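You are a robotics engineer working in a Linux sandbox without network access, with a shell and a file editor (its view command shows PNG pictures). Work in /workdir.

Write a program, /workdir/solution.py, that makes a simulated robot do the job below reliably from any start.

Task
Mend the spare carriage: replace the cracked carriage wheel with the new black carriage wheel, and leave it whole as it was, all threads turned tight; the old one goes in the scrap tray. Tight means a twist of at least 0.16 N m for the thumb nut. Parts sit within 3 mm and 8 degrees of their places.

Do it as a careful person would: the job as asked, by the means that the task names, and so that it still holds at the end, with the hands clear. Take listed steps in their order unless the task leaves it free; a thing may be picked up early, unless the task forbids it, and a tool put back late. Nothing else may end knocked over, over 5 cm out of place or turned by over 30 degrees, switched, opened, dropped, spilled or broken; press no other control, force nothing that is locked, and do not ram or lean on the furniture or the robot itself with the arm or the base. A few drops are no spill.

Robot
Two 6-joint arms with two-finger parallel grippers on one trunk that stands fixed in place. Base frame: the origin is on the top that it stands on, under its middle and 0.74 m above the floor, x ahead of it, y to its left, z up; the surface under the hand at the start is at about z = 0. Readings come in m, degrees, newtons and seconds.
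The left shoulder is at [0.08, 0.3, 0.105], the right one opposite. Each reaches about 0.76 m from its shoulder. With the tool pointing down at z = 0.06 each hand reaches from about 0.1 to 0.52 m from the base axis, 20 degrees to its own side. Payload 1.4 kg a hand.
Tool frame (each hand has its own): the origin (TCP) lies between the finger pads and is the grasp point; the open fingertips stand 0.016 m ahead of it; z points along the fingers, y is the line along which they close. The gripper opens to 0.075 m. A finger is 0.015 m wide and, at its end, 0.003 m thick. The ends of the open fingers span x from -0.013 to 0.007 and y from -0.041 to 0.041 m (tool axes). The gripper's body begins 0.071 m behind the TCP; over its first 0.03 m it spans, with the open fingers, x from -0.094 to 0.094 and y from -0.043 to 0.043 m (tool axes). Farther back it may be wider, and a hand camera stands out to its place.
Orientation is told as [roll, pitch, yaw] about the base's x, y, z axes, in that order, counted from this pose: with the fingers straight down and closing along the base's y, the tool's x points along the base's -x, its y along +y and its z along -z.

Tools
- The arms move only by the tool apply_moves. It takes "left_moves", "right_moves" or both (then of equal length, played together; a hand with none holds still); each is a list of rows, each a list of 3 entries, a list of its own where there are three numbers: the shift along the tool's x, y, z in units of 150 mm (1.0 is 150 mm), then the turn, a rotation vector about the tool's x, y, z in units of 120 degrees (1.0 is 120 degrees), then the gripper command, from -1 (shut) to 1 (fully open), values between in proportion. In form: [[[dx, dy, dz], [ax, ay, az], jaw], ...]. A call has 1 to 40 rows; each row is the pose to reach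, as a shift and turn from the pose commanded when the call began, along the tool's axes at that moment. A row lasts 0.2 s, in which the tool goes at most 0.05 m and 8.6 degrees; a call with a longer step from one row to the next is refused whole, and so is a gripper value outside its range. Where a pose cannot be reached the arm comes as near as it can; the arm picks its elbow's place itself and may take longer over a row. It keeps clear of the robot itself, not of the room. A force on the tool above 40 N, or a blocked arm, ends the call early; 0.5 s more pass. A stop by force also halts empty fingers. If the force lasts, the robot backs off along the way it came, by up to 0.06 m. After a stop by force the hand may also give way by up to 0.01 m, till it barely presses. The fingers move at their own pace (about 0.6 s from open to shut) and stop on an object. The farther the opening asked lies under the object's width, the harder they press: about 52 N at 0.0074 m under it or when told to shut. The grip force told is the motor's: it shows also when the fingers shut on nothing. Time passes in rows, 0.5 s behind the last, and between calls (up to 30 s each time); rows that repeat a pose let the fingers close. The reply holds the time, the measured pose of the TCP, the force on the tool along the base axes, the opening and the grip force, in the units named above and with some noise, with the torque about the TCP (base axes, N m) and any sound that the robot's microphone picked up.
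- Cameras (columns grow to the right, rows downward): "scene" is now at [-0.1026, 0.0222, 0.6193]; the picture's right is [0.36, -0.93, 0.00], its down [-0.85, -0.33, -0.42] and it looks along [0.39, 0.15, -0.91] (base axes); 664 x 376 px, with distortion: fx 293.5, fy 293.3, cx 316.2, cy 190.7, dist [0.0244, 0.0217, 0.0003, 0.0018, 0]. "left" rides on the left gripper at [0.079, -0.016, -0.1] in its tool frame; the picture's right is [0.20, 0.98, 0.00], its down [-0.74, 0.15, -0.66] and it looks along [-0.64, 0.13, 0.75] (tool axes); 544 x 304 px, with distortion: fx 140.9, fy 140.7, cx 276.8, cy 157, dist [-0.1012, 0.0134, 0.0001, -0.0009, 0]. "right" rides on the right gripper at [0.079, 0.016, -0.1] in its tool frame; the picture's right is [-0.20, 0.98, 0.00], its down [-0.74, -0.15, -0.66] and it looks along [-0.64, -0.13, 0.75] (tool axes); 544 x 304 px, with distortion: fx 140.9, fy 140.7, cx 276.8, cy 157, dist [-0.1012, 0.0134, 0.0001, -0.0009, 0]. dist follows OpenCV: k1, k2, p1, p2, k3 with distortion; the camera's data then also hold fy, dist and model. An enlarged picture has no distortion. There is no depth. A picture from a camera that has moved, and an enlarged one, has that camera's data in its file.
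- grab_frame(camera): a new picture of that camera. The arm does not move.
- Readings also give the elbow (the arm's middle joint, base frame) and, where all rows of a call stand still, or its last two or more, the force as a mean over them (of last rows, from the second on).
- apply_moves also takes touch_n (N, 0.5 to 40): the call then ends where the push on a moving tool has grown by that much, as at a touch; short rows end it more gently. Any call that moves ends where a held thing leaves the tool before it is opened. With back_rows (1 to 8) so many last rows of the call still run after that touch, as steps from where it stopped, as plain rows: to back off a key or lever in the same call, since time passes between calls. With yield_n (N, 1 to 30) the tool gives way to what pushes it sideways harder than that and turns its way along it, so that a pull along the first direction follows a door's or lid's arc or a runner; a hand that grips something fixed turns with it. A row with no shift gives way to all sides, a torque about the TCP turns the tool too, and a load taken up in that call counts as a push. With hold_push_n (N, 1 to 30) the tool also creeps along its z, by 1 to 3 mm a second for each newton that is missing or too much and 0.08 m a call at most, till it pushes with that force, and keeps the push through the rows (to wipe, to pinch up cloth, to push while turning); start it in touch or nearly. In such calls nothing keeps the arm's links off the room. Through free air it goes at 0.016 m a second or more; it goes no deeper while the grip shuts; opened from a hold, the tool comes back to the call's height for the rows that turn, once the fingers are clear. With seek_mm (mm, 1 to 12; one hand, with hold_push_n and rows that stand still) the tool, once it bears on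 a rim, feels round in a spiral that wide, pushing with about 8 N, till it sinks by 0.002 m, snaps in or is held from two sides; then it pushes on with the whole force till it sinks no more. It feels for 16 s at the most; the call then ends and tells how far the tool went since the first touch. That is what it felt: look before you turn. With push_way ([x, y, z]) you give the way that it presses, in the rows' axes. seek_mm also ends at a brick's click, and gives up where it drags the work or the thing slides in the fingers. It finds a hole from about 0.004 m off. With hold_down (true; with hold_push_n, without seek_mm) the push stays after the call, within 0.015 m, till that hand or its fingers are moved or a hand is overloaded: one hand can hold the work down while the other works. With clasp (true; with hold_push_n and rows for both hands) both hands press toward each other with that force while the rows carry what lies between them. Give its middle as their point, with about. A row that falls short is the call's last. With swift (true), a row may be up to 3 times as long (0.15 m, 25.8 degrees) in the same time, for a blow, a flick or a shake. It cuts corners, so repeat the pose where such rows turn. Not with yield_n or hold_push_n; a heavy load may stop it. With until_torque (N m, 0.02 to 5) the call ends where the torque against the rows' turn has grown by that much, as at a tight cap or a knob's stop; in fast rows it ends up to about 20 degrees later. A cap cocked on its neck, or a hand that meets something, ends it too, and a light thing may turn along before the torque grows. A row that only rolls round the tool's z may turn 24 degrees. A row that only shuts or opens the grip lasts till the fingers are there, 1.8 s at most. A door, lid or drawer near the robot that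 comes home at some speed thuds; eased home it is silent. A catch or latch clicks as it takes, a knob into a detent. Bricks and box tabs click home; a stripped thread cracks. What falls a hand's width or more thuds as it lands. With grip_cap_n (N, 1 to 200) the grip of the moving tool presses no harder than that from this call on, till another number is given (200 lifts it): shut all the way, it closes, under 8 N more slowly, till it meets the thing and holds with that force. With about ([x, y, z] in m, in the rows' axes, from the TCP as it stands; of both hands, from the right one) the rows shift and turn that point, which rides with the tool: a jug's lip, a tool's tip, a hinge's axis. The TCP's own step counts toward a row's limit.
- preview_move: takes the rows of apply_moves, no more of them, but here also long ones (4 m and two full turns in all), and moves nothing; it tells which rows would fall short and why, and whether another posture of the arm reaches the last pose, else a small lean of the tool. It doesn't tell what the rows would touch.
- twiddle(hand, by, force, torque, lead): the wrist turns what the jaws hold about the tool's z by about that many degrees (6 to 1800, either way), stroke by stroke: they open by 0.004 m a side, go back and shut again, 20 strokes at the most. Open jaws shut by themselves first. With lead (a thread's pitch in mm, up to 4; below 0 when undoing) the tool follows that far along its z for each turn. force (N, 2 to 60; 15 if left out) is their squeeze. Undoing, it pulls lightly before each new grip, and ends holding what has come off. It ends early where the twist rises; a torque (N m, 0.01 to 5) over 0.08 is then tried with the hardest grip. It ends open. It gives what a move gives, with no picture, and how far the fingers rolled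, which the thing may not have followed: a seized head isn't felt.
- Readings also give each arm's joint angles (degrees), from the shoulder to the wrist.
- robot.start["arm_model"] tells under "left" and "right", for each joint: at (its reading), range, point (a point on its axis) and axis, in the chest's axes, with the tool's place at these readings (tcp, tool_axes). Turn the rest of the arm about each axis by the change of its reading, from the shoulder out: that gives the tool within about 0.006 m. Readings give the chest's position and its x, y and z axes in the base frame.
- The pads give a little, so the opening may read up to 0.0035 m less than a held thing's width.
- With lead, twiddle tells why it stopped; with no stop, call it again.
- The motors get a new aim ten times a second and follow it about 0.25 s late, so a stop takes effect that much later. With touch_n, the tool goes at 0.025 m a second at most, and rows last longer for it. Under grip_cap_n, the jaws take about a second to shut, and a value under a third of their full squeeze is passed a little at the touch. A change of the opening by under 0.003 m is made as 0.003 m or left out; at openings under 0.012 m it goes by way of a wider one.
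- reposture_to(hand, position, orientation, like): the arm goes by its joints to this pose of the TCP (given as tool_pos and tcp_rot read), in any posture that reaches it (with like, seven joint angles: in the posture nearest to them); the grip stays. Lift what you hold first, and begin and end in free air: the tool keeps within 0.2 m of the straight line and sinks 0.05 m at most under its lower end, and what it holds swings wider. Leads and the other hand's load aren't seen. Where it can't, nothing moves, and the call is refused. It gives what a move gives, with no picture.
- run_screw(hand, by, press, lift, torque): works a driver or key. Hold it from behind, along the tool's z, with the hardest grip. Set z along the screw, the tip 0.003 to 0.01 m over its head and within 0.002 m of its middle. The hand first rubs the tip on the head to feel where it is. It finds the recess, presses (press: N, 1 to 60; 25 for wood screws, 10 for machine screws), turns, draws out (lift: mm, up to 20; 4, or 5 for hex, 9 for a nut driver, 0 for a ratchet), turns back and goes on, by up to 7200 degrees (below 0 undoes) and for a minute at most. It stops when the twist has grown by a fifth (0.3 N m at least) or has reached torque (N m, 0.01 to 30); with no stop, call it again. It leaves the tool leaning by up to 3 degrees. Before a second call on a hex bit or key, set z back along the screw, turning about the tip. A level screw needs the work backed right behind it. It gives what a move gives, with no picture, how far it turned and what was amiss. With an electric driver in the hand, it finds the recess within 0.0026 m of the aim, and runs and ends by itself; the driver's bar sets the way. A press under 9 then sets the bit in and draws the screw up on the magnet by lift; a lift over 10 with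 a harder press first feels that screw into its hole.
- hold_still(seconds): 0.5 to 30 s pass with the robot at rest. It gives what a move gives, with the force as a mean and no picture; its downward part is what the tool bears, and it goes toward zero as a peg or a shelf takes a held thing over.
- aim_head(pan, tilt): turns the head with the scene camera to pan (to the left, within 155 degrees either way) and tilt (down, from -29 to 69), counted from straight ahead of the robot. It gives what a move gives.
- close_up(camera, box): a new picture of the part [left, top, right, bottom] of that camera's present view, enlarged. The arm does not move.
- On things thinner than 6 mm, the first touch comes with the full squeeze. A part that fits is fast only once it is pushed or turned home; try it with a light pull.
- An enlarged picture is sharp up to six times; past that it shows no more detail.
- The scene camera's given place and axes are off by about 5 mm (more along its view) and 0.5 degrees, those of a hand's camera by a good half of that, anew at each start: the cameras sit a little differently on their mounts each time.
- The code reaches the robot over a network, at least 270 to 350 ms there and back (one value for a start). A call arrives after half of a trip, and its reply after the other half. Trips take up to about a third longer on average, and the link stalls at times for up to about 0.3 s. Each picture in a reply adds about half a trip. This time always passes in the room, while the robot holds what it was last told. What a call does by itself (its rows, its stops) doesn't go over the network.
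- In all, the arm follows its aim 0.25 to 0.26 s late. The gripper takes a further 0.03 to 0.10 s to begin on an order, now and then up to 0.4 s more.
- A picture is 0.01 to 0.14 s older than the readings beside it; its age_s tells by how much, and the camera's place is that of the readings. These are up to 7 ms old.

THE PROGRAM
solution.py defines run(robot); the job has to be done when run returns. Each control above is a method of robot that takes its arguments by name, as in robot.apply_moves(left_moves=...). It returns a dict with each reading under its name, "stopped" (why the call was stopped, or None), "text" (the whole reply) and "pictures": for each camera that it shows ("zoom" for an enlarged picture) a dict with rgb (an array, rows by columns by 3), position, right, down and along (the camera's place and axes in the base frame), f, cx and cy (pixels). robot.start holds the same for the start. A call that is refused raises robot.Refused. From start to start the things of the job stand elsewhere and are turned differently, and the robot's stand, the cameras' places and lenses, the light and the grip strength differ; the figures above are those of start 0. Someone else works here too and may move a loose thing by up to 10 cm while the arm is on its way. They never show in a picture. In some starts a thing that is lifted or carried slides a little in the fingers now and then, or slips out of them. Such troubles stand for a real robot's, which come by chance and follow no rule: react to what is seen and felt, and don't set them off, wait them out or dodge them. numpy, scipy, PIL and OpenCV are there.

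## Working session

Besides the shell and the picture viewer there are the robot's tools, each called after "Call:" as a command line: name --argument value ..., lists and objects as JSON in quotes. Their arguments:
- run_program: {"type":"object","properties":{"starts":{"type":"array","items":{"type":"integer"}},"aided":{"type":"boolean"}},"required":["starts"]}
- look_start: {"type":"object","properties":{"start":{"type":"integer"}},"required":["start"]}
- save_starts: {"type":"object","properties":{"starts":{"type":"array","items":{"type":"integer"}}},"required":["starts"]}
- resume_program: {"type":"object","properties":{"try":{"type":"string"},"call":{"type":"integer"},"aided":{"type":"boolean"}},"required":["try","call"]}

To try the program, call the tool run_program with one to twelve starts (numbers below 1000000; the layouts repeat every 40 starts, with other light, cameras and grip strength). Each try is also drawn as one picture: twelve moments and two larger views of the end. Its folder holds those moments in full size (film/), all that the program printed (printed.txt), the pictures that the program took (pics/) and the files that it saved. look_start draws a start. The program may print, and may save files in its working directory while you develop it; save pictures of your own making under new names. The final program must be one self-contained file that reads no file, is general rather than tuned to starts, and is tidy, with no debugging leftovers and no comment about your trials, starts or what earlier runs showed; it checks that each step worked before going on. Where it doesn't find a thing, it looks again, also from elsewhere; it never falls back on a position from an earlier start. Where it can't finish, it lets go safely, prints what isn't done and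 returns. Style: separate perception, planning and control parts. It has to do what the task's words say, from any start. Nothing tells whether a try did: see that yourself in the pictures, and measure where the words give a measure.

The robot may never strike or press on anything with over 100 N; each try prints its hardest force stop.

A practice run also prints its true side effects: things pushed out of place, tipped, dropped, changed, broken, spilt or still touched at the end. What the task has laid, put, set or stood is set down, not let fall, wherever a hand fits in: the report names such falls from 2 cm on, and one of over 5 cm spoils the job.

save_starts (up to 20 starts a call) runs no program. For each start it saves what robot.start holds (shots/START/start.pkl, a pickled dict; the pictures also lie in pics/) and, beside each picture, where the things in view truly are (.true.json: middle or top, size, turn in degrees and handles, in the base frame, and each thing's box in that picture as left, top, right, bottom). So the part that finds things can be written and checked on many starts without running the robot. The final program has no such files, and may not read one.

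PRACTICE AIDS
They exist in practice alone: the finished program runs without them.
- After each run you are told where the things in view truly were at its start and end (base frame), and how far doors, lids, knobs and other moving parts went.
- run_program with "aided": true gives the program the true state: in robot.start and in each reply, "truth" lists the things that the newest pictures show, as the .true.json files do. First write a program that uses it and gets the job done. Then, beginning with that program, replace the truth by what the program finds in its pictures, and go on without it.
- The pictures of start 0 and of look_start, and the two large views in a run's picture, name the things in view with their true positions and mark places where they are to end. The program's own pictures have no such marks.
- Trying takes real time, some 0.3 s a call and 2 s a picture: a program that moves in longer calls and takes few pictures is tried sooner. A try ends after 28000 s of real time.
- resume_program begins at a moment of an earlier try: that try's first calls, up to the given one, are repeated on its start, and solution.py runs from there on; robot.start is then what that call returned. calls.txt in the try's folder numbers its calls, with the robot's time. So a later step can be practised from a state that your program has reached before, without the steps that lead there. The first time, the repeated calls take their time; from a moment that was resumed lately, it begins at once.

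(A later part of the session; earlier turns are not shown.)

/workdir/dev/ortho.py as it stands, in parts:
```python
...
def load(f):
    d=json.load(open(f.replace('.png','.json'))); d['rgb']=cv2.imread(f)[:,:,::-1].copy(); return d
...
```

```bash
cd /workdir && cat src/e_kin.py src/f_plan.py
```

```text
# ======================================================================
# Planning: the arm's chain
# ======================================================================

class Chain:
    """Kinematics of one arm over its six moving joints, in the base frame; takes stacks of postures too."""

    def __init__(self, start, side):
        model = start["arm_model"][side]
        chest = frame(np.array(start["chest axes"], float).T, start["chest position"])
        self.moving = [i for i, (low, high) in enumerate(model["range"]) if high > low]
        self.rest = np.array(model["at"], float)[self.moving]
        self.low, self.high = np.array(model["range"], float)[self.moving].T
        self.points = moved(chest, model["point"])[self.moving]
        self.axes = unit(np.array(model["axis"])[self.moving] @ chest[:3, :3].T)
        axes = Rotation.from_matrix(np.array(model["tool_axes"]).T).as_matrix()
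        self.tool = chest @ frame(axes, model["tcp"])
        self.foot = self.points[0, :2]

    def links(self, joints):
        """How each link has moved from the model's posture, and where its joint is."""
        turns = rotations(self.axes * np.radians(joints - self.rest)[..., None])
        links = np.zeros(turns.shape[:-2] + (4, 4))
        links[..., :3, :3], links[..., 3, 3] = turns, 1.0
        links[..., :3, 3] = self.points - (turns @ self.points[..., None])[..., 0]
        for k in range(1, len(self.axes)):
            links[..., k, :, :] = links[..., k - 1, :, :] @ links[..., k, :, :]
        return links, (links[..., :3, :3] @ self.points[..., None])[..., 0] + links[..., :3, 3]

    def pose(self, joints):
        return self.links(joints)[0][..., -1, :, :] @ self.tool

    def pose_and_slopes(self, joints):
        """The tool's pose, and its shift (m) and turn (radians) for a degree of each joint."""
        links, points = self.links(joints)
        pose = links[..., -1, :, :] @ self.tool
        axes = (links[..., :3, :3] @ self.axes[..., None])[..., 0]
        slopes = np.concatenate([np.cross(axes, pose[..., None, :3, 3] - points), axes], -1)
        return pose, np.radians(np.swapaxes(slopes, -1, -2))

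    def seed(self, target):
        """The model's posture, swung round toward a target."""
        joints = np.zeros(target.shape[:-2] + (1,)) + self.rest
        way = bearing(target[..., :2, 3] - self.foot) - bearing(self.tool[:2, 3] - self.foot)
        joints[..., 0] += wrapped(way) * np.sign(self.axes[0, 2])
        return joints

    def joints_for(self, target, seed=None, lever=0.1, margin=0.0):
        """The joints nearest to a pose, and how far that falls short (turns weighed by 'lever')."""
        low, high, scale = self.low + margin, self.high - margin, np.r_[1, 1, 1, lever, lever, lever]
        joints = np.clip(self.seed(target) if seed is None else np.zeros(target.shape[:-2] + (1,)) + seed, low, high)

        def step_for(slopes, miss):
            across = np.swapaxes(slopes, -1, -2)
            return np.linalg.solve(across @ slopes + 1e-9 * np.eye(6), across @ miss[..., None])[..., 0]

        for _ in range(25):
            pose, slopes = self.pose_and_slopes(joints)
            miss, slopes = pose_error(target, pose) * scale, slopes * scale[:, None]
            step = step_for(slopes, miss)
            stuck = ((joints <= low) & (step < 0)) | ((joints >= high) & (step > 0))
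            if stuck.any():
                step = step_for(slopes * ~stuck[..., None, :], miss)
            size = np.abs(step).max(-1, keepdims=True)
            if size.max() < 2e-3:
                break
            joints = np.clip(joints + step / np.maximum(1.0, size / 25.0), low, high)
        return joints, np.linalg.norm(miss, axis=-1)

    def bones(self, joints):
        """The ends of the arm's links, from the table to the back of the hand."""
        links, points = self.links(joints)
        back = (links[..., -1, :, :] @ self.tool @ shift(*BACK_OF_HAND))[..., None, :3, 3]
        return np.concatenate([points, back], -2)

    def body(self, joints):
        """A rough model of the whole arm."""
        ball = unit([p for p in itertools.product((-1, 0, 1), repeat=3) if any(p)])
        bones = self.bones(joints)
        balls = bones[:, None] + LINK_RADIUS * ball
        links = [Piece(np.vstack(ends)) for ends in zip(balls, balls[1:])] + [Piece(bones[2] + ELBOW_RADIUS * ball)]
        return model_of(*links) + placed(model_of(*HAND_BODY), self.pose(joints))


# ======================================================================
# Planning: grips, places and routes
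# ======================================================================
# Far places are reached with the fingers leaning outward, about the line along
# which they close; the pads then still lie flat on an upright part.

LEANS = (0, 5, 10, 15, 20, 25, 30, -10, -20)
YAW_STEP = 15
YAWS = np.arange(-135, 136, YAW_STEP)
OVER_POSTS = POST_TOP + 14 * MM


def grip_on(kind, lean, turn=0.0):
    """The tool's pose in a part's frame."""
    angle = np.radians(lean)
    beyond = (kind.point[2] - kind.tip - 6 * MM * abs(np.sin(angle))) / np.cos(angle)
    return upright(kind.point, turn) @ spin("y", -lean) @ frame(FINGERS_DOWN) @ shift(z=beyond - FINGERTIP)


def raised(pose, height):
    return shift(z=height) @ pose


def finger_points(opening):
    """Points on the fingers' outsides, from the tips up."""
    sections = ((16, -6, 6, 3), (3, -16, 8, 6), (-11, -27, 9, 8.5), (-35, -48, 10, 16), (-60, -70, 12, 25))
    return np.array([(x * MM, side * (opening / 2 + thick * MM), z * MM) for z, x0, x1, thick in sections
                     for x in np.linspace(x0, x1, 3) for side in (1, -1)])


def body_points():
    """Points on the hand's body and camera."""
    grids = [np.linspace(low, high, np.ceil((high - low) / (0.025, 0.025, 0.06)).astype(int)[k] + 1)[:, k]
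             for low, high in ((box.hull.min(0), box.hull.max(0)) for box in HAND_BODY[:2]) for k in range(3)]
    return np.array([point for box in (grids[:3], grids[3:]) for point in itertools.product(*box)])


BODY_POINTS = body_points()


class Boxes:
    """The pieces of a model as boxes, to keep clear of."""

    def __init__(self, model):
        spans = [(piece.hull.min(0), piece.hull.max(0), at) for piece, at in model if len(piece.hull)]
        self.into = [inverse(at @ frame(pos=(low + high) / 2)) for low, high, at in spans]
        self.halves = [(high - low) / 2 for low, high, _ in spans]

    def clearance(self, points):
        least = np.full(points.shape[:-1], 1.0)
        for into, half in zip(self.into, self.halves):
            out = np.abs(moved(into, points)) - half
            least = np.minimum(least, np.linalg.norm(np.maximum(out, 0), axis=-1) + np.minimum(out.max(-1), 0))
        return least


def shortfall(clearance, wanted):
    """By what share the least clearance of each set of points falls short of the wanted one."""
    return np.maximum(0.0, 1.0 - clearance.min(-1) / wanted)


class Transfer:
    """How an arm is to move a part: its grip, and the part's poses at the start and at the end."""

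    def __init__(self, cost, arm, grip, start, end):
        self.cost, self.arm, self.grip, self.start, self.end = cost, arm, grip, start, end


class Strokes:
    """How a nut is to be turned: with what lean, and between which headings (the first is the lower)."""

    def __init__(self, lean, low, high):
        self.lean, self.low, self.high, self.grip = lean, low, high, grip_on(NUT_KIND, lean)


class Planner:
    """Plans for one arm that handles a part (or none), with all else as it stands now."""

    def __init__(self, bench, arm, other, part=None):
        self.bench, self.arm, self.part = bench, arm, part
        self.boxes = Boxes(bench.things(without=part, hollow=True) + TRUNK)
        bones = other.chain.bones(other.joints)
        self.other = spatial.cKDTree(np.vstack([np.linspace(a, b, 6) for a, b in zip(bones, bones[1:])]
                                               + [moved(other.tool, BODY_POINTS[::4]), other.tool[None, :3, 3]]))

    def outward(self, pose):
        return bearing(pose[:2, 3] - self.arm.chain.foot)

    def crowding(self, joints, points):
        """How near the arm comes to the room and to the other arm; 'points' are those of its hand."""
        wrist = self.arm.chain.bones(joints)[:, 3:]
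        room = self.bench.room
        near_room = np.concatenate([room.clearance(points), room.clearance(wrist) - LINK_RADIUS], 1)
        near_arm = np.concatenate([self.other.query(points[:, ::3])[0], self.other.query(wrist)[0] - LINK_RADIUS], 1)
        return 1.5 * shortfall(near_room, 0.03) + 20.0 * shortfall(near_arm - LINK_RADIUS, 0.03) ** 2

    def rise_for(self, pose, on_post):
        """How far the part is lifted straight up from a pose."""
        return max(OVER_POSTS - pose[2, 3], 0.024) if on_post else 0.04

    def grip_costs(self, poses, grip, on_post):
        """The cost of holding the part with a grip at each pose and above it; infinite if that cannot be."""
        tools = np.array(poses) @ grip
        joints, short = self.arm.joints_for(tools, margin=3.0)
        above = self.arm.joints_for(raised(tools, self.rise_for(poses[0], on_post) - 8 * MM), joints, margin=1.0)[1]
        costs, good = np.full(len(tools), np.inf), (short < 0.3 * MM) & (above < 0.3 * MM)
        if good.any():
            tools, joints = tools[good], joints[good]
            body, fingers = moved(tools, BODY_POINTS), moved(tools, finger_points(self.part.kind.opening))
            near_body = np.minimum(self.boxes.clearance(body), body[..., 2])
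            near_fingers = self.boxes.clearance(fingers[:, 12:] if on_post else fingers)
            costs[good] = (8.0 * shortfall(near_body, 0.02) ** 2 + 8.0 * shortfall(near_fingers, 0.01) ** 2
                           + self.crowding(joints, np.concatenate([body, fingers], 1)) + (joints[:, -1] / 90.0) ** 2
                           + np.where(np.minimum(near_body.min(1), near_fingers.min(1) + 3 * MM) < 3 * MM, np.inf, 0.0))
        return costs

    def ways_to_hold(self, pose, yaws=YAWS):
        """A round part may be thought of as turned any way."""
        return [upright(pose[:3, 3], self.outward(pose) + yaw) for yaw in yaws] if self.part.kind.round else [pose]

    def transfer(self, starts, ends, extra_costs, to_post=False, leans=LEANS):
        """The best way from one of the start poses to one of the end poses, or None."""
        best, kind = None, self.part.kind
        for lean, turn in itertools.product(leans, (0,) if kind.round else (0, 180)):
            grip, cost = grip_on(kind, lean, turn), 0.3 * (lean / 10.0) ** 2
            if best is not None and cost > best.cost:
                continue
            taking = self.grip_costs(starts, grip, self.part.place == "carriage")
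            if np.isfinite(taking).any():
                putting = self.grip_costs(ends, grip, to_post) + extra_costs
                cost += taking.min() + putting.min()
                if np.isfinite(cost) and (best is None or cost < best.cost):
                    best = Transfer(cost, self.arm, grip, starts[np.argmin(taking)], ends[np.argmin(putting)])
        return best

    def strokes(self):
        """The best lean and span for turning the part, a nut, on its post, or None."""
        seat = self.bench.carriage @ self.part.seat
        poses, choices = self.ways_to_hold(seat), []
        for lean in LEANS[:6]:
            costs = self.grip_costs(poses, grip_on(NUT_KIND, lean), True)
            for steps in range(3, 9):
                choices += [(costs[k:k + steps + 1].mean() + 0.3 * (lean / 10.0) ** 2 + 16.0 / steps, lean, k, k + steps)
                            for k in range(len(costs) - steps)]
        cost, lean, low, high = min(choices)
        return Strokes(lean, *(self.outward(seat) + YAWS[[low, high]])) if np.isfinite(cost) else None

    def places_in_tray(self):
        """Poses on the tray's floor, and their costs."""
        offsets = [(x * 22 * MM, y * 14 * MM) for x in (0, -1, 1) for y in (0, -1, 1)]
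        ways = [(way, 15.0 * np.hypot(*offset)) for offset in offsets
                for way in self.ways_to_hold(self.bench.tray.pose @ shift(*offset, TRAY_FLOOR), YAWS[5:-5:2])]
        return [pose for pose, _ in ways], np.array([cost for _, cost in ways])

    def places_on_table(self, taker, shunned):
        """Poses on bare table, handy for the arm that takes the part from there, and their costs."""
        kind = self.part.kind
        spots = self.bench.room.free_spots(kind.radius + 0.012)
        keep_off = Boxes(self.bench.things(without=self.part) + TRUNK + shunned)
        room = np.minimum(keep_off.clearance(spots + 5 * MM * UP) - kind.radius,
                          self.bench.room.elbow_room_at(spots) - kind.radius + 0.02)
        costs = 4.0 * np.maximum(0.0, 1.0 - room / 0.06) ** 2 + np.where(room < 0.02, np.inf, 0.0)
        costs += 3.0 * np.linalg.norm(spots - self.bench.carriage[:3, 3], axis=1)
        for arm in (self.arm, taker):
            reach = np.linalg.norm(spots[:, :2] - arm.chain.foot, axis=1)
            costs += (np.maximum(0.0, np.abs(reach - 0.29) - 0.05) / 0.08) ** 2
        order, chosen = np.argsort(costs), []
        for k in order[np.isfinite(costs[order])]:
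            if len(chosen) < 14 and all(np.linalg.norm(spots[k] - spots[other]) > 0.035 for other in chosen):
                chosen.append(k)
        turns = (0, -45, 45) if kind.round else (0, -45, 45, -90, 90)
        poses = [upright(spots[k], bearing(spots[k, :2] - taker.chain.foot) + turn) for k in chosen for turn in turns]
        return poses, np.array([costs[k] + (turn / 60.0) ** 2 for k in chosen for turn in turns])

    def route(self, goal, opening, load=()):
        """Postures that lead to a pose of the tool, clear of everything; 'load' are points in the tool's frame."""
        arm, points = self.arm, np.vstack([BODY_POINTS, finger_points(opening), np.reshape(load, (-1, 3))])
        ends = np.array([arm.joints, arm.joints_for(goal, lever=0.03)[0]])
        tools, routes = arm.tool_at(ends), []
        for height, pull in itertools.product((0.0, 0.11, 0.15, 0.2), (0.0, 0.06, 0.13)):
            corners, away = tools.copy(), tools[:, :2, 3] - arm.chain.foot
            reach = np.linalg.norm(away, axis=1, keepdims=True)
            corners[:, :2, 3] -= unit(away) * np.clip(reach - max(0.2, reach.max() - 2 * pull), 0.0, 2 * pull)
            corners[:, 2, 3] = np.maximum(corners[:, 2, 3], height)
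            stops = [ends[0], *arm.joints_for(corners, ends, lever=0.03, margin=1.0)[0], ends[1]]
            postures = np.vstack([np.linspace(a, b, self.rows_between(a, b) + 1)[1:] for a, b in zip(stops, stops[1:])])
            swept = moved(arm.tool_at(postures), points)
            near = np.minimum(self.boxes.clearance(swept), swept[..., 2])
            routes.append((0.05 * len(postures) + (6.0 * shortfall(near, 0.02) ** 2 + self.crowding(postures, swept)).sum(),
                           postures))
        return min(routes, key=lambda item: item[0])[1]

    def rows_between(self, a, b):
        distance, angle = gap(self.arm.chain.pose(a), self.arm.chain.pose(b))
        return int(np.ceil(max(distance / 0.02, angle / 7.0, np.abs(a - b).max() / 7.0) - 0.02))
```

```bash
cd /workdir && cat src/g_arm.py; cat dev/dbg.py dev/lib.py dev/mont.py
```

```text
# ======================================================================
# Control: one arm
# ======================================================================

class Trouble(Exception):
    """A step did not work."""


class Drift:
    """Learns how far the tool truly lies from where it is read.

    A Gaussian process: offsets of the joints, the tool and the base, a part that
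    varies smoothly with the posture, and a part that fades as the joints move on.
    """

    JOINT_OFFSETS = np.array([1.0, 1.5, 1.5, 2.0, 2.0, 4.0])
    BY_POSTURE = np.diag(spread(1.2 * MM, 0.2) ** 2)
    FADING = np.diag(spread(0.6 * MM, 0.1) ** 2)
    POSTURE_SPAN = np.array([30.0, 25.0, 35.0, 35.0, 30.0, 80.0])
    MEMORY = 90

    def __init__(self, chain):
        self.chain, self.records, self.travel = chain, [], 0.0

    def causes(self, joints):
        """What each of the steady offsets does to the tool's pose."""
        pose, slopes = self.chain.pose_and_slopes(joints)
        tool = np.zeros_like(slopes)
        tool[..., :3, :3] = tool[..., 3:, 3:] = pose[..., :3, :3]
        base = np.zeros_like(slopes[..., :3]) + np.eye(6)[:, :3] * 6 * MM
        return np.concatenate([slopes * self.JOINT_OFFSETS, tool * spread(2 * MM, 0.7), base], -1)

    def nearness(self, joints):
        return np.exp(-0.5 * (((self.joints - joints[..., None, :]) / self.POSTURE_SPAN) ** 2).sum(-1))

    def freshness(self, travel):
        return np.exp(-np.abs(self.travels - np.asarray(travel)[..., None]) / 25.0)

    def add(self, joints, error, covariance):
        self.records = self.records[1 - self.MEMORY:] + [(joints, self.travel, error, covariance)]
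        self.joints, self.travels, errors, covariances = (np.array(column) for column in zip(*self.records))
        causes = np.vstack(self.causes(self.joints))
        matrix = (causes @ causes.T + np.kron(self.nearness(self.joints), self.BY_POSTURE)
                  + np.kron(self.freshness(self.travels), self.FADING)
                  + linalg.block_diag(*(covariances + np.diag(spread(0.1 * MM, 0.05) ** 2))))
        weights = np.linalg.solve(matrix, errors.ravel())
        self.offsets, self.weights = causes.T @ weights, weights.reshape(-1, 6)

    def error(self, joints):
        if not self.records:
            return np.zeros(np.shape(joints))
        return (self.causes(joints) @ self.offsets + self.nearness(joints) @ self.weights @ self.BY_POSTURE
                + self.freshness(self.travel) @ self.weights @ self.FADING)


class Arm:
    """Moves one arm in true poses, making up for its joints' friction and its readings' drift."""

    FULL_OPENING, SHUT = 0.075, 0.0
    ROW_SHIFT, ROW_TURN, CALL_ROWS = 0.046, 8.3, 40

    def __init__(self, robot, side):
        self.robot, self.side, self.chain = robot, side, Chain(robot.start, side)
        self.drift, self.joints = Drift(self.chain), self.chain.rest
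        self.take_reading(robot.start)
        self.aim, self.jaw, self.in_step = self.read, 1.0, False
        self.play, self.sag = np.zeros(6), np.zeros(6)
        self.wide = Picture(robot.start["pictures"][side])
        self.mount, self.calibrated = inverse(self.read) @ self.wide.pose, False

    # ---- state

    def take_reading(self, reply):
        def value(name):
            return reply[self.side + "_" + name]

        self.stopped = reply.get("stopped")
        self.read = frame(Rotation.from_euler("xyz", value("tcp_rot"), degrees=True).as_matrix() @ FINGERS_DOWN,
                          value("tool_pos"))
        self.angles = [float(angle) for angle in value("joint angles")]
        joints = self.chain.joints_for(self.read, np.array(self.angles)[self.chain.moving])[0]
        self.drift.travel += np.abs(joints - self.joints).sum()
        self.joints, self.opening, self.twist = joints, value("opening"), value("torque")[2]

    @property
    def tool(self):
        """The true pose of the tool, as far as it is known."""
        return corrected(self.read, self.drift.error(self.joints))

    @property
    def camera(self):
        return self.tool @ self.mount

    def tool_at(self, joints):
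        return corrected(self.chain.pose(joints), self.drift.error(joints))

    def joints_for(self, tool, seed=None, **options):
        """The joint readings that bring the tool truly to a pose, and how far they fall short."""
        joints, short = self.chain.joints_for(tool, seed, **options)
        for _ in range(2 if self.drift.records else 0):
            joints, short = self.chain.joints_for(corrected(tool, -self.drift.error(joints)), joints, **options)
        return joints, short

    def lag(self, joints):
        """How far each joint trails its command; it grows with the weight that the joint bears."""
        reach = np.linalg.norm(self.chain.pose(joints)[:2, 3] - self.chain.foot)
        return np.array([0.45, np.interp(reach, (0.19, 0.43), (0.55, 1.15)), 1.05, 0.8, 0.7, 0.7])

    # ---- commands: lists of joint postures, one a row

    def lead(self, postures):
        """Commands that take the joints through postures, each ahead of its joint by the joint's lag."""
        commands, last, lag = [], self.joints, self.lag(postures[-1])
        for joints in postures:
            self.play = np.clip(self.play + 8.0 * (joints - last), -lag, lag)
            commands.append(joints + self.play)
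            last = joints
        return commands

    def tremor(self, end, rows, first=None):
        """Commands that shake off the joints' friction with a fading tremor at a posture, or on the way to it."""
        first = end if first is None else first
        sizes = np.linspace(2.8, 0.7, rows) * (-1) ** np.arange(rows)
        sizes[0] /= 2
        shares = np.minimum(1.0, np.arange(1, rows + 1) / (0.6 * rows))
        swing, self.play = self.lag(end) * (1, 1, -1, -1, 1, 1), np.zeros(6)
        return [first + share * (end - first) + size * swing for share, size in zip(shares, sizes)] + [end]

    def send(self, commands, opening=None, **options):
        """Set the fingers, then play the commands. False if the robot stopped early."""
        poses, last = [], self.aim
        if opening is not None:
            self.jaw = float(np.clip(2 * opening / self.FULL_OPENING - 1, -1, 1))
            poses.append(last)
        for pose in self.chain.pose(np.array(commands) + self.sag) if len(commands) else ():
            distance, angle = gap(last, pose)
            parts = int(max(distance / self.ROW_SHIFT, angle / self.ROW_TURN)) + 1
            poses += [between(last, pose, k / parts) for k in range(1, parts + 1)]
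            last = pose
        for first in range(0, len(poses), self.CALL_ROWS):
            batch = poses[first:first + self.CALL_ROWS]
            twists = [to_twist(inverse(self.aim) @ pose).round(7) for pose in batch]
            moves = [[(twist[:3] / 0.15).tolist(), (np.degrees(twist[3:]) / 120).tolist(), self.jaw] for twist in twists]
            self.take_reading(self.robot.apply_moves(**{self.side + "_moves": moves}, **options))
            self.aim = batch[-1]
            if self.stopped:
                self.aim, self.play, self.in_step = self.read, np.zeros(6), False
                return False
        return True

    def get_in_step(self):
        """Give the arm an absolute command where it stands, so that later relative ones are exact."""
        if self.in_step:
            return
        aim = self.read
        angles = Rotation.from_matrix(aim[:3, :3] @ FINGERS_DOWN).as_euler("xyz", degrees=True)
        try:
            self.take_reading(self.robot.reposture_to(hand=self.side, position=aim[:3, 3].tolist(),
                                                      orientation=angles.tolist(), like=self.angles))
        except self.robot.Refused:
            return
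        self.aim, self.play, self.in_step = aim, np.zeros(6), not self.stopped

    # ---- moves

    def move(self, commands, opening=None):
        """A move that is meant to run to its end."""
        if not self.send(commands, opening):
            raise Trouble(self.stopped)

    def line(self, tool, pace=6 * MM, start=None):
        """Postures along a straight line; 'pace' is the way of one row."""
        start = self.tool if start is None else start
        distance, angle = gap(start, tool)
        rows = int(max(distance / pace, angle / 6.0)) + 1
        return self.joints_for(np.array([between(start, tool, k / rows) for k in range(1, rows + 1)]), self.joints)[0]

    def glide(self, tool, pace=6 * MM, start=None, opening=None):
        self.move(self.lead(self.line(tool, pace, start)), opening)

    def settle(self, postures, opening=None, rows=14):
        """In free air, go through postures and come to rest at the last; learns how the joints hang back."""
        self.move(self.lead(postures) + self.tremor(postures[-1], rows), opening)
        self.sag = np.clip(self.sag + 0.35 * np.clip(postures[-1] - self.joints, -0.6, 0.6), -1.5, 1.5)

    def press(self, tool, start, rows=20):
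        """Tremble on the way to a pose that may lie beyond what the hand touches."""
        first, end = self.joints_for(np.array([start, tool]), self.joints)[0]
        self.move(self.tremor(end, rows, first))

    # ---- the hand camera

    def close_up(self, points, margin=10):
        """An enlarged picture round points given in the camera's frame."""
        points = points[points[:, 2] > 0.25 * np.linalg.norm(points, axis=1)]
        if not len(points):
            raise Trouble("the thing to look at is out of the hand camera's view")
        return close_up(self.robot, self.side, self.wide, points, margin)

    def calibrate(self):
        """Find how the camera sits on the hand from the fingertips' outlines."""
        if not self.calibrated:
            guess = inverse(self.mount)
            tips = np.array([(0.0, side * self.opening / 2, z) for side in (1, -1) for z in (-10 * MM, FINGERTIP)])
            fit = Fit(self.close_up(moved(guess, tips), 14), make_fingertips(self.opening), guess, spread(4 * MM, 0.3))
            if fit.solve(30, scales=(0.96, 1.0, 1.04)).share > 0.85:
                self.mount, self.calibrated = inverse(fit.pose), True

    def learn_pose(self, fit, thing, doubt=np.zeros(6)):
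        """Take in a fit of a thing whose pose is known up to a doubt: it tells where the tool truly is."""
        tool = thing @ inverse(fit.pose) @ inverse(self.mount)
        lever = moved(inverse(thing), tool[:3, 3])
        spreading = np.kron(np.eye(2), thing[:3, :3]) @ np.block(
            [[np.eye(3), np.cross(np.eye(3), lever).T], [np.zeros((3, 3)), np.eye(3)]])
        covariance = 2.0 * fit.covariance + np.diag(doubt ** 2)
        self.drift.add(self.joints, pose_error(tool, self.read), spreading @ covariance @ spreading.T)

import pickle, time
np.set_printoptions(precision=2,suppress=True,linewidth=220)
_LOG=open('log.txt','w')
def log(*a):
    print(*[round(float(x),3) if isinstance(x,(float,np.floating)) else x for x in a],file=_LOG,flush=True)
def true_carriage(T):
    nuts=np.array([x['centre'] for x in T if x['name']=='thumb nut']); yaw=[x['yaw'] for x in T if x['name']=='top plate'][0]+90
    c=nuts.mean(0)[:2]-spin('z',yaw)[:2,:2]@POSTS.mean(0)
    return upright([*c,0],yaw)
import glob,pickle,json,sys,time
_src=''.join(open(f).read() for f in sorted(glob.glob('/workdir/src/*.py')))
exec(compile(_src,'all','exec'))
from mont import mont
np.set_printoptions(precision=2,suppress=True,linewidth=200)
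def read_pose(r,side):
    return frame(Rotation.from_euler('xyz',r[side+'_tcp_rot'],degrees=True).as_matrix()@FINGERS_DOWN,r[side+'_tool_pos'])
def true_carriage(T):
    nuts=np.array([x['centre'] for x in T if x['name']=='thumb nut']); yaw=[x['yaw'] for x in T if x['name']=='top plate'][0]+90
    c=nuts.mean(0)[:2]-spin('z',yaw)[:2,:2]@POSTS.mean(0)
    return upright([*c,0],yaw)
def draw(fit,pose=None,scale=1,gain=1):
    pose=fit.pose if pose is None else pose
    im=np.clip(fit.picture.rgb[:,:,::-1]*gain,0,255).astype(np.uint8).copy()
    im=cv2.resize(im,None,fx=scale,fy=scale,interpolation=cv2.INTER_CUBIC)
    cs,_=cv2.findContours(cv2.resize(fit.covered,None,fx=scale,fy=scale),cv2.RETR_LIST,cv2.CHAIN_APPROX_SIMPLE); cv2.drawContours(im,cs,-1,(255,0,255),1)
    rows=fit.samples(pose)
    if len(rows):
        px,n=fit.in_picture(rows,pose); off,m=fit.nearest_edges(rows,px,n,2)
        for p,o,k in zip(px,off,m):
            q=((p+0.5)*scale-0.5)*16
            cv2.circle(im,(int(q[0]),int(q[1])),16,(0,255,0) if k>.3 and abs(o)<1.3 else (0,0,255),-1,cv2.LINE_AA,4)
    cv2.putText(im,f'{fit.share:.2f} {fit.count}',(3,im.shape[0]-5),0,0.45,(0,255,255),1)
    return im
import cv2,numpy as np,sys
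def mont(files,cols=2,out='/tmp/m.png',scale=1.0):
    ims=[cv2.imread(x) if isinstance(x,str) else x for x in files]
    if scale!=1: ims=[cv2.resize(i,None,fx=scale,fy=scale,interpolation=cv2.INTER_AREA if scale<1 else cv2.INTER_CUBIC) for i in ims]
    h=max(i.shape[0] for i in ims);w=max(i.shape[1] for i in ims)
    rows=-(-len(ims)//cols)
    M=np.zeros((rows*h,cols*w,3),np.uint8)
    for k,i in enumerate(ims):
        M[k//cols*h:k//cols*h+i.shape[0],k%cols*w:k%cols*w+i.shape[1]]=i
        if isinstance(files[k],str): cv2.putText(M,files[k].split('/')[-1][:12],(k%cols*w+3,k//cols*h+12),0,0.4,(0,255,0),1)
    cv2.imwrite(out,M)
if __name__=='__main__':
    mont(sys.argv[3:],int(sys.argv[1]),scale=float(sys.argv[2]))
```

```bash
cd /workdir && cat dev/common.py dev/x4.py dev/x5.py dev/t5.py; ls runs; ls runs/011_start2 runs/010*
```

```text
def grip_pose(point,yaw,lean,depth):
    return upright(point,yaw)@spin('y',-lean)@frame(FINGERS_DOWN)@shift(z=-depth)
def extra(a):
    t=a.reply['text']; return t[t.find('head pan')+28:].replace('\n',' | ')
class Exp:
    def __init__(s,robot):
        s.C=C=true_carriage(robot.start['truth']); side='left' if C[1,3]>0 else 'right'
        s.a=a=Arm(robot,side); a.get_in_step(); s.robot=robot
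        log('cal',a.calibrate(),to_twist(inverse(a.read_mount)@a.mount)*1e3)
        s.pts=np.array([[x,y,0.008] for x in (-.062,.062) for y in (-.075,.075)]+[[*p,.067] for p in POSTS])
        s.nut='on'; s.held=[]
    def model(s):
        m=list(BASE)
        for i,p in enumerate(POSTS):
            m+=placed(masked(CRACKED_WHEEL) if i==0 else NEW_WHEEL,shift(*p,WHEEL_SEAT))+placed(masked(SPACER),shift(*p,SPACER_SEAT))
        m+=placed(TOP_PLATE,shift(z=TOP_PLATE_SEAT))
        for i,p in enumerate(POSTS):
            if i or s.nut=='on': m+=placed(NUT,shift(*p,NUT_SEAT))
            elif s.nut=='mask': m+=placed(masked(NUT),shift(*p,NUT_SEAT+.003))
            else: m+=placed(make_post(.052),shift(*p))
        return m
    def look(s,reach=20):
        a=s.a; g=inverse(a.camera)@s.C; before=a.tool
        pic=a.close_up(moved(g,s.pts))
        f=Fit(pic,s.model(),g,spread(.02,6),a.cover(s.held)).solve(reach,(-4,0,4) if reach>30 else (0,))
        if f.share>.6: a.learn_pose(f,s.C)
        log('  look',f.share,f.count,'surprise',pose_error(a.tool,before)*[1e3,1e3,1e3,57,57,57])
    def part(s,model,W,doubt=spread(.004,(3,3,.01)),reach=24):
        a=s.a; g=inverse(a.camera)@W
        pic=a.close_up(moved(g,model[0][0].hull))
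        f=Fit(pic,model,g,doubt,a.cover()).solve(reach)
        N=a.camera@f.pose
        log('  part',f.share,f.count,(inverse(W)@N)[:3,3]*1e3,'z',N[2,3]*1e3,'tilt',tilt(N))
        return N
    def state(s,tag,target):
        a=s.a
        log(tag,'t',a.reply['time_s'],'err',pose_error(a.tool,target)*[1e3,1e3,1e3,57,57,57],'F',a.force,'T',a.torque,'o',a.opening*1e3,a.squeeze,a.stopped,extra(a))

def run(robot):
    e=Exp(robot); a=e.a; C=e.C
    P=moved(C,[*POSTS[0],0.0614]); az=bearing(P[:2]-a.chain.foot); lean=10; depth=0.0096
    G=lambda yaw,dz=0,dx=0,dy=0: grip_pose(P+[dx,dy,dz],az+yaw,lean,depth)
    OPEN=a.jaw_for(.046); S=60
    a.glide(shift(z=.02)@a.tool,.02); a.glide(G(0,.05),.03); e.look(70); a.glide(G(0,.04)); e.look()
    a.jaw=OPEN; a.glide(G(-S,.025)); e.look()
    a.glide(G(-S,0),.005); e.look(); a.settle(G(-S)); e.state('settled',G(-S))
    e.nut='mask'; dz=0; N=C@shift(*POSTS[0],NUT_SEAT); rise=1.25e-3*2*S/360
    for k in range(19):
        a.set_jaw(-1,1)
        a.follow(a.postures([G(y,dz+rise*(y+S)/2/S) for y in np.linspace(-S,S,17)[1:]]+[G(S,dz+rise)])); dz+=rise; e.state(f'{k} turned',G(S,dz))
        a.set_jaw(OPEN,1)
        a.follow(a.postures([G(y,dz) for y in np.linspace(S,-S,17)[1:]])); a.settle(G(-S,dz),10)
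        if k%4==3 or k>15:
            e.look(0); N=e.part(NUT,C@shift(*POSTS[0],NUT_SEAT+dz))
    dz=N[2,3]-NUT_SEAT-.0004
    a.follow(a.postures([G(y,dz) for y in np.linspace(-S,0,9)[1:]])); a.settle(G(0,dz)); e.look(0); a.settle(G(0,dz)); e.state('pre',G(0,dz))
    a.set_jaw(-1,1); e.state('shut',G(0,dz)); N=e.part(NUT,N); H=inverse(a.tool)@N; log('H',to_twist(H@inverse(inverse(G(0,dz))@upright(N[:3,3],heading(C))))*1e3)
    a.glide(G(0,dz+.015),.002); e.state('lift',G(0,dz+.015))
    e.nut='off'; e.held=placed(NUT,H)
    N=e.part(NUT,a.tool@H); H=inverse(a.tool)@N; e.look(0)
    a.glide(G(0,dz+.03,-.02,0.03),.005); e.look(0); a.close_up(moved(inverse(a.camera)@C,[[*POSTS[0],.06]]),margin=25)
    def aim(z,dx=0,dy=0): return upright([*(P[:2]+[dx,dy]),z],heading(N))@inverse(H)
    def report(tag):
        n=a.tool@H; log(tag,'nut at',(n[:3,3]-[*P[:2],0])*1e3,'tilt',tilt(n),'F',a.force,a.stopped,extra(a))
    for mode,dx,dy in [('plain',0,0),('plain',0,.0015),('plain',0,.003),('plain',0.003,0),('trem',0,0),('trem',0,.0015),('trem',0,.003),('trem',.003,0),('trem',-.003,0),('trem',0,0)]:
        log('-----',mode,dx,dy)
        a.glide(aim(.070,dx,dy),.003); a.settle(aim(.070,dx,dy)); e.look(0); N=e.part(NUT,a.tool@H); H=inverse(a.tool)@N; e.held=placed(NUT,H)
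        a.settle(aim(.069,dx,dy),14); report('hover')
        if mode=='plain':
            a.glide(aim(.063,dx,dy),.001); report('63'); a.glide(aim(.057,dx,dy),.001,start=aim(.063,dx,dy)); report('57')
        else:
            a.settle(aim(.057,dx,dy),30,start=aim(.069,dx,dy)); report('57')
        e.part(NUT,a.tool@H)
    e.nut='mask'; dz=.0065
    a.set_jaw(OPEN,1); N=e.part(NUT,C@shift(*POSTS[0],NUT_SEAT+dz)); e.held=[]
    a.follow(a.postures([G(y,dz) for y in np.linspace(0,S,9)[1:]])); a.settle(G(S,dz),10)
    for k in range(22):
        a.set_jaw(-1,1)
        ok=a.follow(a.postures([G(y,dz-.001-rise*(S-y)/2/S) for y in np.linspace(S,-S,17)[1:]]+[G(-S,dz-.001-rise)]),until_torque=0.2); dz-=rise; e.state(f'{k} turned',G(-S,dz))
        if not ok: break
        a.set_jaw(OPEN,1)
        a.follow(a.postures([G(y,dz) for y in np.linspace(-S,S,17)[1:]])); a.settle(G(S,dz),10)
        if k%3==0:
            e.look(0); N=e.part(NUT,C@shift(*POSTS[0],NUT_SEAT+dz)); dz=N[2,3]-NUT_SEAT-.0004
    log(a.reply['text'])
    y=wrapped(bearing(-a.tool[:2,0])-az); log('yaw',y)
    a.set_jaw(-1,3); e.state('still',G(y,dz))
    a.set_jaw(OPEN,3); e.state('open',G(y,dz)); a.get_in_step(); e.state('sync',G(y,dz)); a.glide(G(y,.04)); e.state('up',G(y,.04))

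def run(robot):
    data={'start':robot.start}
    arms=[Arm(robot,s) for s in ('left','right')]
    for a in arms:
        a.get_in_step(); out=55*np.sign(a.chain.foot[1])
        J=[a.joints]+[a.chain.joints_for(upright([*a.chain.foot,0],az)@shift(.2,0,.13)@frame(FINGERS_DOWN))[0] for az in (0,out)]
        a.follow([j for p,q in zip(J,J[1:]) for j in np.linspace(p,q,9)[1:]])
        log(a.stopped,a.reply['time_s'],a.joints)
    data['views']=[]
    for pan in (0,35,-35):
        r=robot.aim_head(pan=pan,tilt=58); log(r['text'][-200:],list(r['pictures']))
        if 'scene' not in r['pictures']: r=robot.grab_frame(camera='scene')
        data['views'].append(r)
    r=robot.aim_head(pan=0,tilt=58); wide=Picture(robot.grab_frame(camera='scene')['pictures']['scene'])
    T=robot.start['truth']+[t for v in data['views'] for t in v['truth']]; data['zooms']={}
    for name,size in (('carriage plate',.11),('scrap tray',.08),('black carriage wheel',.04)):
        for t in T:
            if t['name']==name and 'centre' in t and (name[0]!='b' or t['centre'][2]<.01):
                pts=np.array(t['centre'])+size*np.array([[1,0,0],[-1,0,0],[0,1,0],[0,-1,0]])
                class R:
                    def close_up(s,**k):
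                        r=robot.close_up(**k); data['zooms'][name]=r['pictures']['zoom'],t; return r
                close_up(R(),'scene',wide,moved(inverse(wide.pose),pts),8,110,400); break
    pickle.dump(data,open('data.pkl','wb'))
from lib import *
ims=[]
for s in map(int,sys.argv[1:]):
    st=pickle.load(open(f'../shots/{s}/start.pkl','rb')); T=json.load(open(f'../shots/{s}/pics/000_scene.true.json'))['things']
    b=[]
    for side in ('left','right'):
        ch=Chain(st,side); b+=ch.body(np.array(st[side+'_joint angles'])[ch.moving])
    v=Overview(st['pictures']['scene'],b)
    w=[t for t in T if t['name'][0]=='b' and t['centre'][2]<.01][0]; (r,c),_=v.pixels(np.array([w['centre']])); r,c=r[0],c[0]
    sl=np.s_[max(0,r-25):r+25,max(0,c-25):c+25]
    ims+=[v.picture.rgb[sl][:,:,::-1].astype(np.uint8),np.dstack([v.hidden[sl]*255,v.plain[sl]*100,np.clip((v.tint@BLACK[0]-.1)/.35,0,1)[sl]*255]).astype(np.uint8)]
mont(ims,8,scale=3)
003_start1
004_start1
005_start0
005_start18
005_start27
005_start9
006_start0
006_start1
006_start3
007_start1
007_start3
008_start0
009_start0
010_start0
011_start10
011_start14
011_start2
011_start21
011_start4
011_start6
011_start7
011_start8
runs/010_start0:
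calls.txt
film
film.png
log.txt
pics
printed.txt
solution.py

runs/011_start2:
calls.txt
data.pkl
film
film.png
log.txt
pics
printed.txt
solution.py
```

View /workdir/start0/pics/000_scene.png

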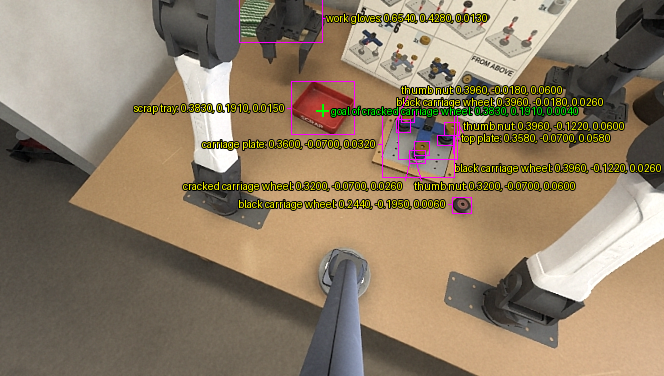

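```bash
cd /workdir && python3 - <<'E'
import pickle,json,numpy as np
np.set_printoptions(precision=3,suppress=True,linewidth=200)
names={}
for s in range(40):
    st=pickle.load(open(f'shots/{s}/start.pkl','rb')); T=json.load(open(f'shots/{s}/pics/000_scene.true.json'))['things']
    o=[(t['name'],t.get('centre') or t.get('top'),t.get('size')) for t in T if not any(k in t['name'] for k in('carriage','nut','top plate','scrap'))]
    if s<14 or s%4==0: print(s,st['left_tool_pos'],st['left_tcp_rot'],st['right_tool_pos'],st['right_tcp_rot'],o)
    for n,c,z in o: names.setdefault(n,z)
print(names)
print(st['arm_model']['left']['range'])
E
```

```text
0 [0.3964, 0.2938, 0.1148] [-0.6, 0.8, 0.3] [0.3978, -0.2956, 0.1222] [0.5, 1.1, 0.9] [('wheel spacer', [0.32, -0.07, 0.014], [0.016, 0.016, 0.012]), ('wheel spacer', [0.32, -0.07, 0.038], [0.016, 0.016, 0.012]), ('wheel spacer', [0.396, -0.018, 0.014], [0.016, 0.016, 0.012]), ('wheel spacer', [0.396, -0.018, 0.038], [0.016, 0.016, 0.012]), ('work gloves', [0.654, 0.428, 0.013], [0.27, 0.161, 0.026])]
1 [0.3967, 0.294, 0.1066] [-0.8, 0.8, 0.2] [0.3983, -0.2946, 0.1241] [0.5, 0.7, -0.2] [('work gloves', [0.604, 0.378, 0.013], [0.27, 0.161, 0.026]), ('leaflet', [0.567, -0.039, 0.133], [0.42, 0.193, 0.265]), ('duct tape', [0.62, -0.64, 0.024], [0.115, 0.115, 0.048])]
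2 [0.3062, 0.2947, 0.1343] [-0.6, 0.5, 0.1] [0.3982, -0.2945, 0.1218] [0.5, 1.2, -0.2] [('wheel spacer', [0.346, -0.106, 0.014], [0.016, 0.016, 0.012]), ('wheel spacer', [0.346, -0.106, 0.038], [0.016, 0.016, 0.012]), ('wheel spacer', [0.363, -0.016, 0.014], [0.016, 0.016, 0.012]), ('wheel spacer', [0.363, -0.016, 0.038], [0.016, 0.016, 0.012]), ('wheel spacer', [0.437, -0.089, 0.014], [0.016, 0.016, 0.012]), ('work gloves', [0.231, 0.482, 0.013], [0.27, 0.161, 0.026])]
3 [0.3983, 0.2942, 0.1137] [-0.7, 0.6, 0.2] [0.3971, -0.2942, 0.122] [0.6, 1.3, -0.4] [('wheel spacer', [0.32, -0.07, 0.014], [0.016, 0.016, 0.012]), ('wheel spacer', [0.32, -0.07, 0.038], [0.016, 0.016, 0.012]), ('wheel spacer', [0.396, -0.018, 0.014], [0.016, 0.016, 0.012]), ('wheel spacer', [0.396, -0.018, 0.038], [0.016, 0.016, 0.012]), ('work gloves', [0.654, 0.428, 0.013], [0.27, 0.161, 0.026])]
4 [0.398, 0.2946, 0.1366] [-0.6, 0.7, 0.4] [0.3108, -0.2951, 0.1822] [0.9, -29.4, -0.3] [('wheel spacer', [0.444, 0.238, 0.014], [0.016, 0.016, 0.012]), ('wheel spacer', [0.371, 0.164, 0.014], [0.016, 0.016, 0.012]), ('wheel spacer', [0.371, 0.164, 0.038], [0.016, 0.016, 0.012]), ('duct tape', [0.233, -0.361, 0.024], [0.115, 0.115, 0.048]), ('leaflet', [0.502, -0.023, 0.133], [0.42, 0.193, 0.265])]
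5 [0.3974, 0.295, 0.1175] [-0.6, 0.7, 0.3] [0.3065, -0.2953, 0.125] [0.5, 0.7, -0.3] [('wheel spacer', [0.389, 0.148, 0.014], [0.016, 0.016, 0.012]), ('wheel spacer', [0.389, 0.148, 0.038], [0.016, 0.016, 0.012]), ('wheel spacer', [0.479, 0.132, 0.014], [0.016, 0.016, 0.012]), ('wheel spacer', [0.406, 0.058, 0.014], [0.016, 0.016, 0.012]), ('wheel spacer', [0.406, 0.058, 0.038], [0.016, 0.016, 0.012]), ('duct tape', [0.269, -0.467, 0.024], [0.115, 0.115, 0.048])]
6 [0.3969, 0.2939, 0.1291] [-0.8, 0.1, 0.2] [0.3979, -0.2952, 0.1219] [0.5, 1.3, -0.3] [('wheel spacer', [0.363, -0.016, 0.014], [0.016, 0.016, 0.012]), ('wheel spacer', [0.363, -0.016, 0.038], [0.016, 0.016, 0.012]), ('wheel spacer', [0.437, -0.089, 0.014], [0.016, 0.016, 0.012]), ('wheel spacer', [0.437, -0.089, 0.038], [0.016, 0.016, 0.012]), ('work gloves', [0.231, 0.482, 0.013], [0.27, 0.161, 0.026]), ('leaflet', [0.632, 0.083, 0.133], [0.42, 0.193, 0.265])]
7 [0.397, 0.2945, 0.1143] [-0.6, 0.8, 0.2] [0.3981, -0.2948, 0.1221] [0.7, 1.2, -0.2] [('wheel spacer', [0.55, 0.202, 0.014], [0.016, 0.016, 0.012]), ('wheel spacer', [0.477, 0.129, 0.014], [0.016, 0.016, 0.012]), ('wheel spacer', [0.477, 0.129, 0.038], [0.016, 0.016, 0.012]), ('duct tape', [0.339, -0.396, 0.024], [0.115, 0.115, 0.048]), ('leaflet', [0.707, 0.059, 0.133], [0.42, 0.193, 0.265])]
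8 [0.3974, 0.2943, 0.1165] [-0.6, 0.7, 0.3] [0.3055, -0.2946, 0.1249] [0.8, 1.0, -0.2] [('wheel spacer', [0.389, 0.148, 0.014], [0.016, 0.016, 0.012]), ('wheel spacer', [0.389, 0.148, 0.038], [0.016, 0.016, 0.012]), ('wheel spacer', [0.479, 0.132, 0.014], [0.016, 0.016, 0.012]), ('wheel spacer', [0.406, 0.058, 0.014], [0.016, 0.016, 0.012]), ('wheel spacer', [0.406, 0.058, 0.038], [0.016, 0.016, 0.012]), ('duct tape', [0.269, -0.467, 0.024], [0.115, 0.115, 0.048])]
9 [0.3978, 0.2946, 0.1175] [-0.7, 0.6, 0.2] [0.3067, -0.2952, 0.1257] [0.6, 0.6, -0.3] [('wheel spacer', [0.389, 0.219, 0.014], [0.016, 0.016, 0.012]), ('wheel spacer', [0.479, 0.202, 0.014], [0.016, 0.016, 0.012]), ('wheel spacer', [0.406, 0.129, 0.014], [0.016, 0.016, 0.012]), ('wheel spacer', [0.406, 0.129, 0.038], [0.016, 0.016, 0.012]), ('duct tape', [0.269, -0.396, 0.024], [0.115, 0.115, 0.048])]
10 [0.398, 0.2945, 0.121] [-0.6, 0.6, 0.3] [0.3979, -0.2942, 0.1229] [0.6, 1.1, -0.3] [('wheel spacer', [0.396, -0.018, 0.014], [0.016, 0.016, 0.012]), ('wheel spacer', [0.396, -0.018, 0.038], [0.016, 0.016, 0.012]), ('leaflet', [0.568, -0.158, 0.133], [0.42, 0.193, 0.265]), ('work gloves', [0.654, 0.428, 0.013], [0.27, 0.161, 0.026]), ('duct tape', [0.67, -0.59, 0.024], [0.115, 0.115, 0.048])]
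11 [0.3985, 0.295, 0.1253] [-0.5, 0.2, 0.4] [0.3973, -0.294, 0.1252] [0.6, 0.7, 0.0] [('wheel spacer', [0.479, 0.132, 0.014], [0.016, 0.016, 0.012]), ('wheel spacer', [0.406, 0.058, 0.014], [0.016, 0.016, 0.012]), ('wheel spacer', [0.406, 0.058, 0.038], [0.016, 0.016, 0.012]), ('duct tape', [0.269, -0.467, 0.024], [0.115, 0.115, 0.048]), ('leaflet', [0.637, -0.086, 0.133], [0.42, 0.193, 0.265])]
12 [0.3973, 0.2944, 0.1163] [-0.7, 0.8, 0.2] [0.387, -0.2176, 0.1236] [0.4, 1.0, 0.9] [('wheel spacer', [0.335, 0.129, 0.014], [0.016, 0.016, 0.012]), ('leaflet', [0.491, 0.019, 0.133], [0.42, 0.193, 0.265]), ('duct tape', [0.198, -0.396, 0.024], [0.115, 0.115, 0.048])]
13 [0.3977, 0.2954, 0.1166] [-0.5, 0.7, 0.4] [0.3871, -0.2179, 0.124] [0.5, 0.9, 0.8] [('wheel spacer', [0.444, 0.238, 0.014], [0.016, 0.016, 0.012]), ('wheel spacer', [0.444, 0.238, 0.038], [0.016, 0.016, 0.012]), ('wheel spacer', [0.371, 0.164, 0.014], [0.016, 0.016, 0.012]), ('wheel spacer', [0.371, 0.164, 0.038], [0.016, 0.016, 0.012]), ('duct tape', [0.233, -0.361, 0.024], [0.115, 0.115, 0.048])]
16 [0.3973, 0.2943, 0.117] [-0.7, 0.5, 0.2] [0.3064, -0.2953, 0.1245] [0.5, 0.9, -0.2] [('wheel spacer', [0.318, 0.078, 0.014], [0.016, 0.016, 0.012]), ('wheel spacer', [0.318, 0.078, 0.038], [0.016, 0.016, 0.012]), ('wheel spacer', [0.409, 0.061, 0.014], [0.016, 0.016, 0.012]), ('wheel spacer', [0.409, 0.061, 0.038], [0.016, 0.016, 0.012]), ('wheel spacer', [0.335, -0.013, 0.014], [0.016, 0.016, 0.012]), ('wheel spacer', [0.335, -0.013, 0.038], [0.016, 0.016, 0.012])]
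20 [0.3977, 0.294, 0.1155] [-0.6, 0.6, 0.1] [0.388, -0.2173, 0.1234] [0.5, 0.9, 0.7] [('wheel spacer', [0.479, 0.273, 0.014], [0.016, 0.016, 0.012]), ('wheel spacer', [0.479, 0.273, 0.038], [0.016, 0.016, 0.012]), ('wheel spacer', [0.406, 0.199, 0.014], [0.016, 0.016, 0.012]), ('duct tape', [0.269, -0.325, 0.024], [0.115, 0.115, 0.048]), ('leaflet', [0.578, 0.095, 0.133], [0.42, 0.193, 0.265])]
24 [0.398, 0.2936, 0.1157] [-0.8, 0.5, 0.1] [0.3879, -0.2178, 0.1232] [0.4, 1.0, 0.9] [('wheel spacer', [0.444, 0.238, 0.014], [0.016, 0.016, 0.012]), ('wheel spacer', [0.444, 0.238, 0.038], [0.016, 0.016, 0.012]), ('wheel spacer', [0.371, 0.164, 0.014], [0.016, 0.016, 0.012]), ('wheel spacer', [0.371, 0.164, 0.038], [0.016, 0.016, 0.012]), ('duct tape', [0.233, -0.361, 0.024], [0.115, 0.115, 0.048]), ('leaflet', [0.611, 0.082, 0.133], [0.42, 0.193, 0.265])]
28 [0.398, 0.2937, 0.1238] [-0.7, 0.7, 0.2] [0.3873, -0.2182, 0.1244] [0.5, 1.0, 0.6] [('wheel spacer', [0.444, 0.238, 0.014], [0.016, 0.016, 0.012]), ('wheel spacer', [0.444, 0.238, 0.038], [0.016, 0.016, 0.012]), ('wheel spacer', [0.371, 0.164, 0.014], [0.016, 0.016, 0.012]), ('duct tape', [0.233, -0.361, 0.024], [0.115, 0.115, 0.048]), ('leaflet', [0.532, 0.041, 0.133], [0.42, 0.193, 0.265])]
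32 [0.3978, 0.2943, 0.1161] [-0.7, 0.6, 0.4] [0.3878, -0.2178, 0.124] [0.4, 0.9, 0.9] [('wheel spacer', [0.444, 0.238, 0.014], [0.016, 0.016, 0.012]), ('wheel spacer', [0.444, 0.238, 0.038], [0.016, 0.016, 0.012]), ('wheel spacer', [0.371, 0.164, 0.014], [0.016, 0.016, 0.012]), ('wheel spacer', [0.371, 0.164, 0.038], [0.016, 0.016, 0.012]), ('duct tape', [0.233, -0.361, 0.024], [0.115, 0.115, 0.048])]
36 [0.3971, 0.2946, 0.1115] [-0.7, 0.8, 0.3] [0.3982, -0.2945, 0.1221] [0.6, 1.2, -0.4] [('wheel spacer', [0.424, 0.184, 0.014], [0.016, 0.016, 0.012]), ('wheel spacer', [0.515, 0.167, 0.014], [0.016, 0.016, 0.012]), ('wheel spacer', [0.441, 0.093, 0.014], [0.016, 0.016, 0.012]), ('wheel spacer', [0.441, 0.093, 0.038], [0.016, 0.016, 0.012]), ('duct tape', [0.304, -0.431, 0.024], [0.115, 0.115, 0.048])]
{'wheel spacer': [0.016, 0.016, 0.012], 'work gloves': [0.27, 0.161, 0.026], 'leaflet': [0.42, 0.193, 0.265], 'duct tape': [0.115, 0.115, 0.048]}
[[-148.0, 173.0], [-88.0, 118.0], [0.0, 0.0], [2.0, 175.0], [-88.0, 88.0], [2.0, 178.0], [-118.0, 118.0]]
```

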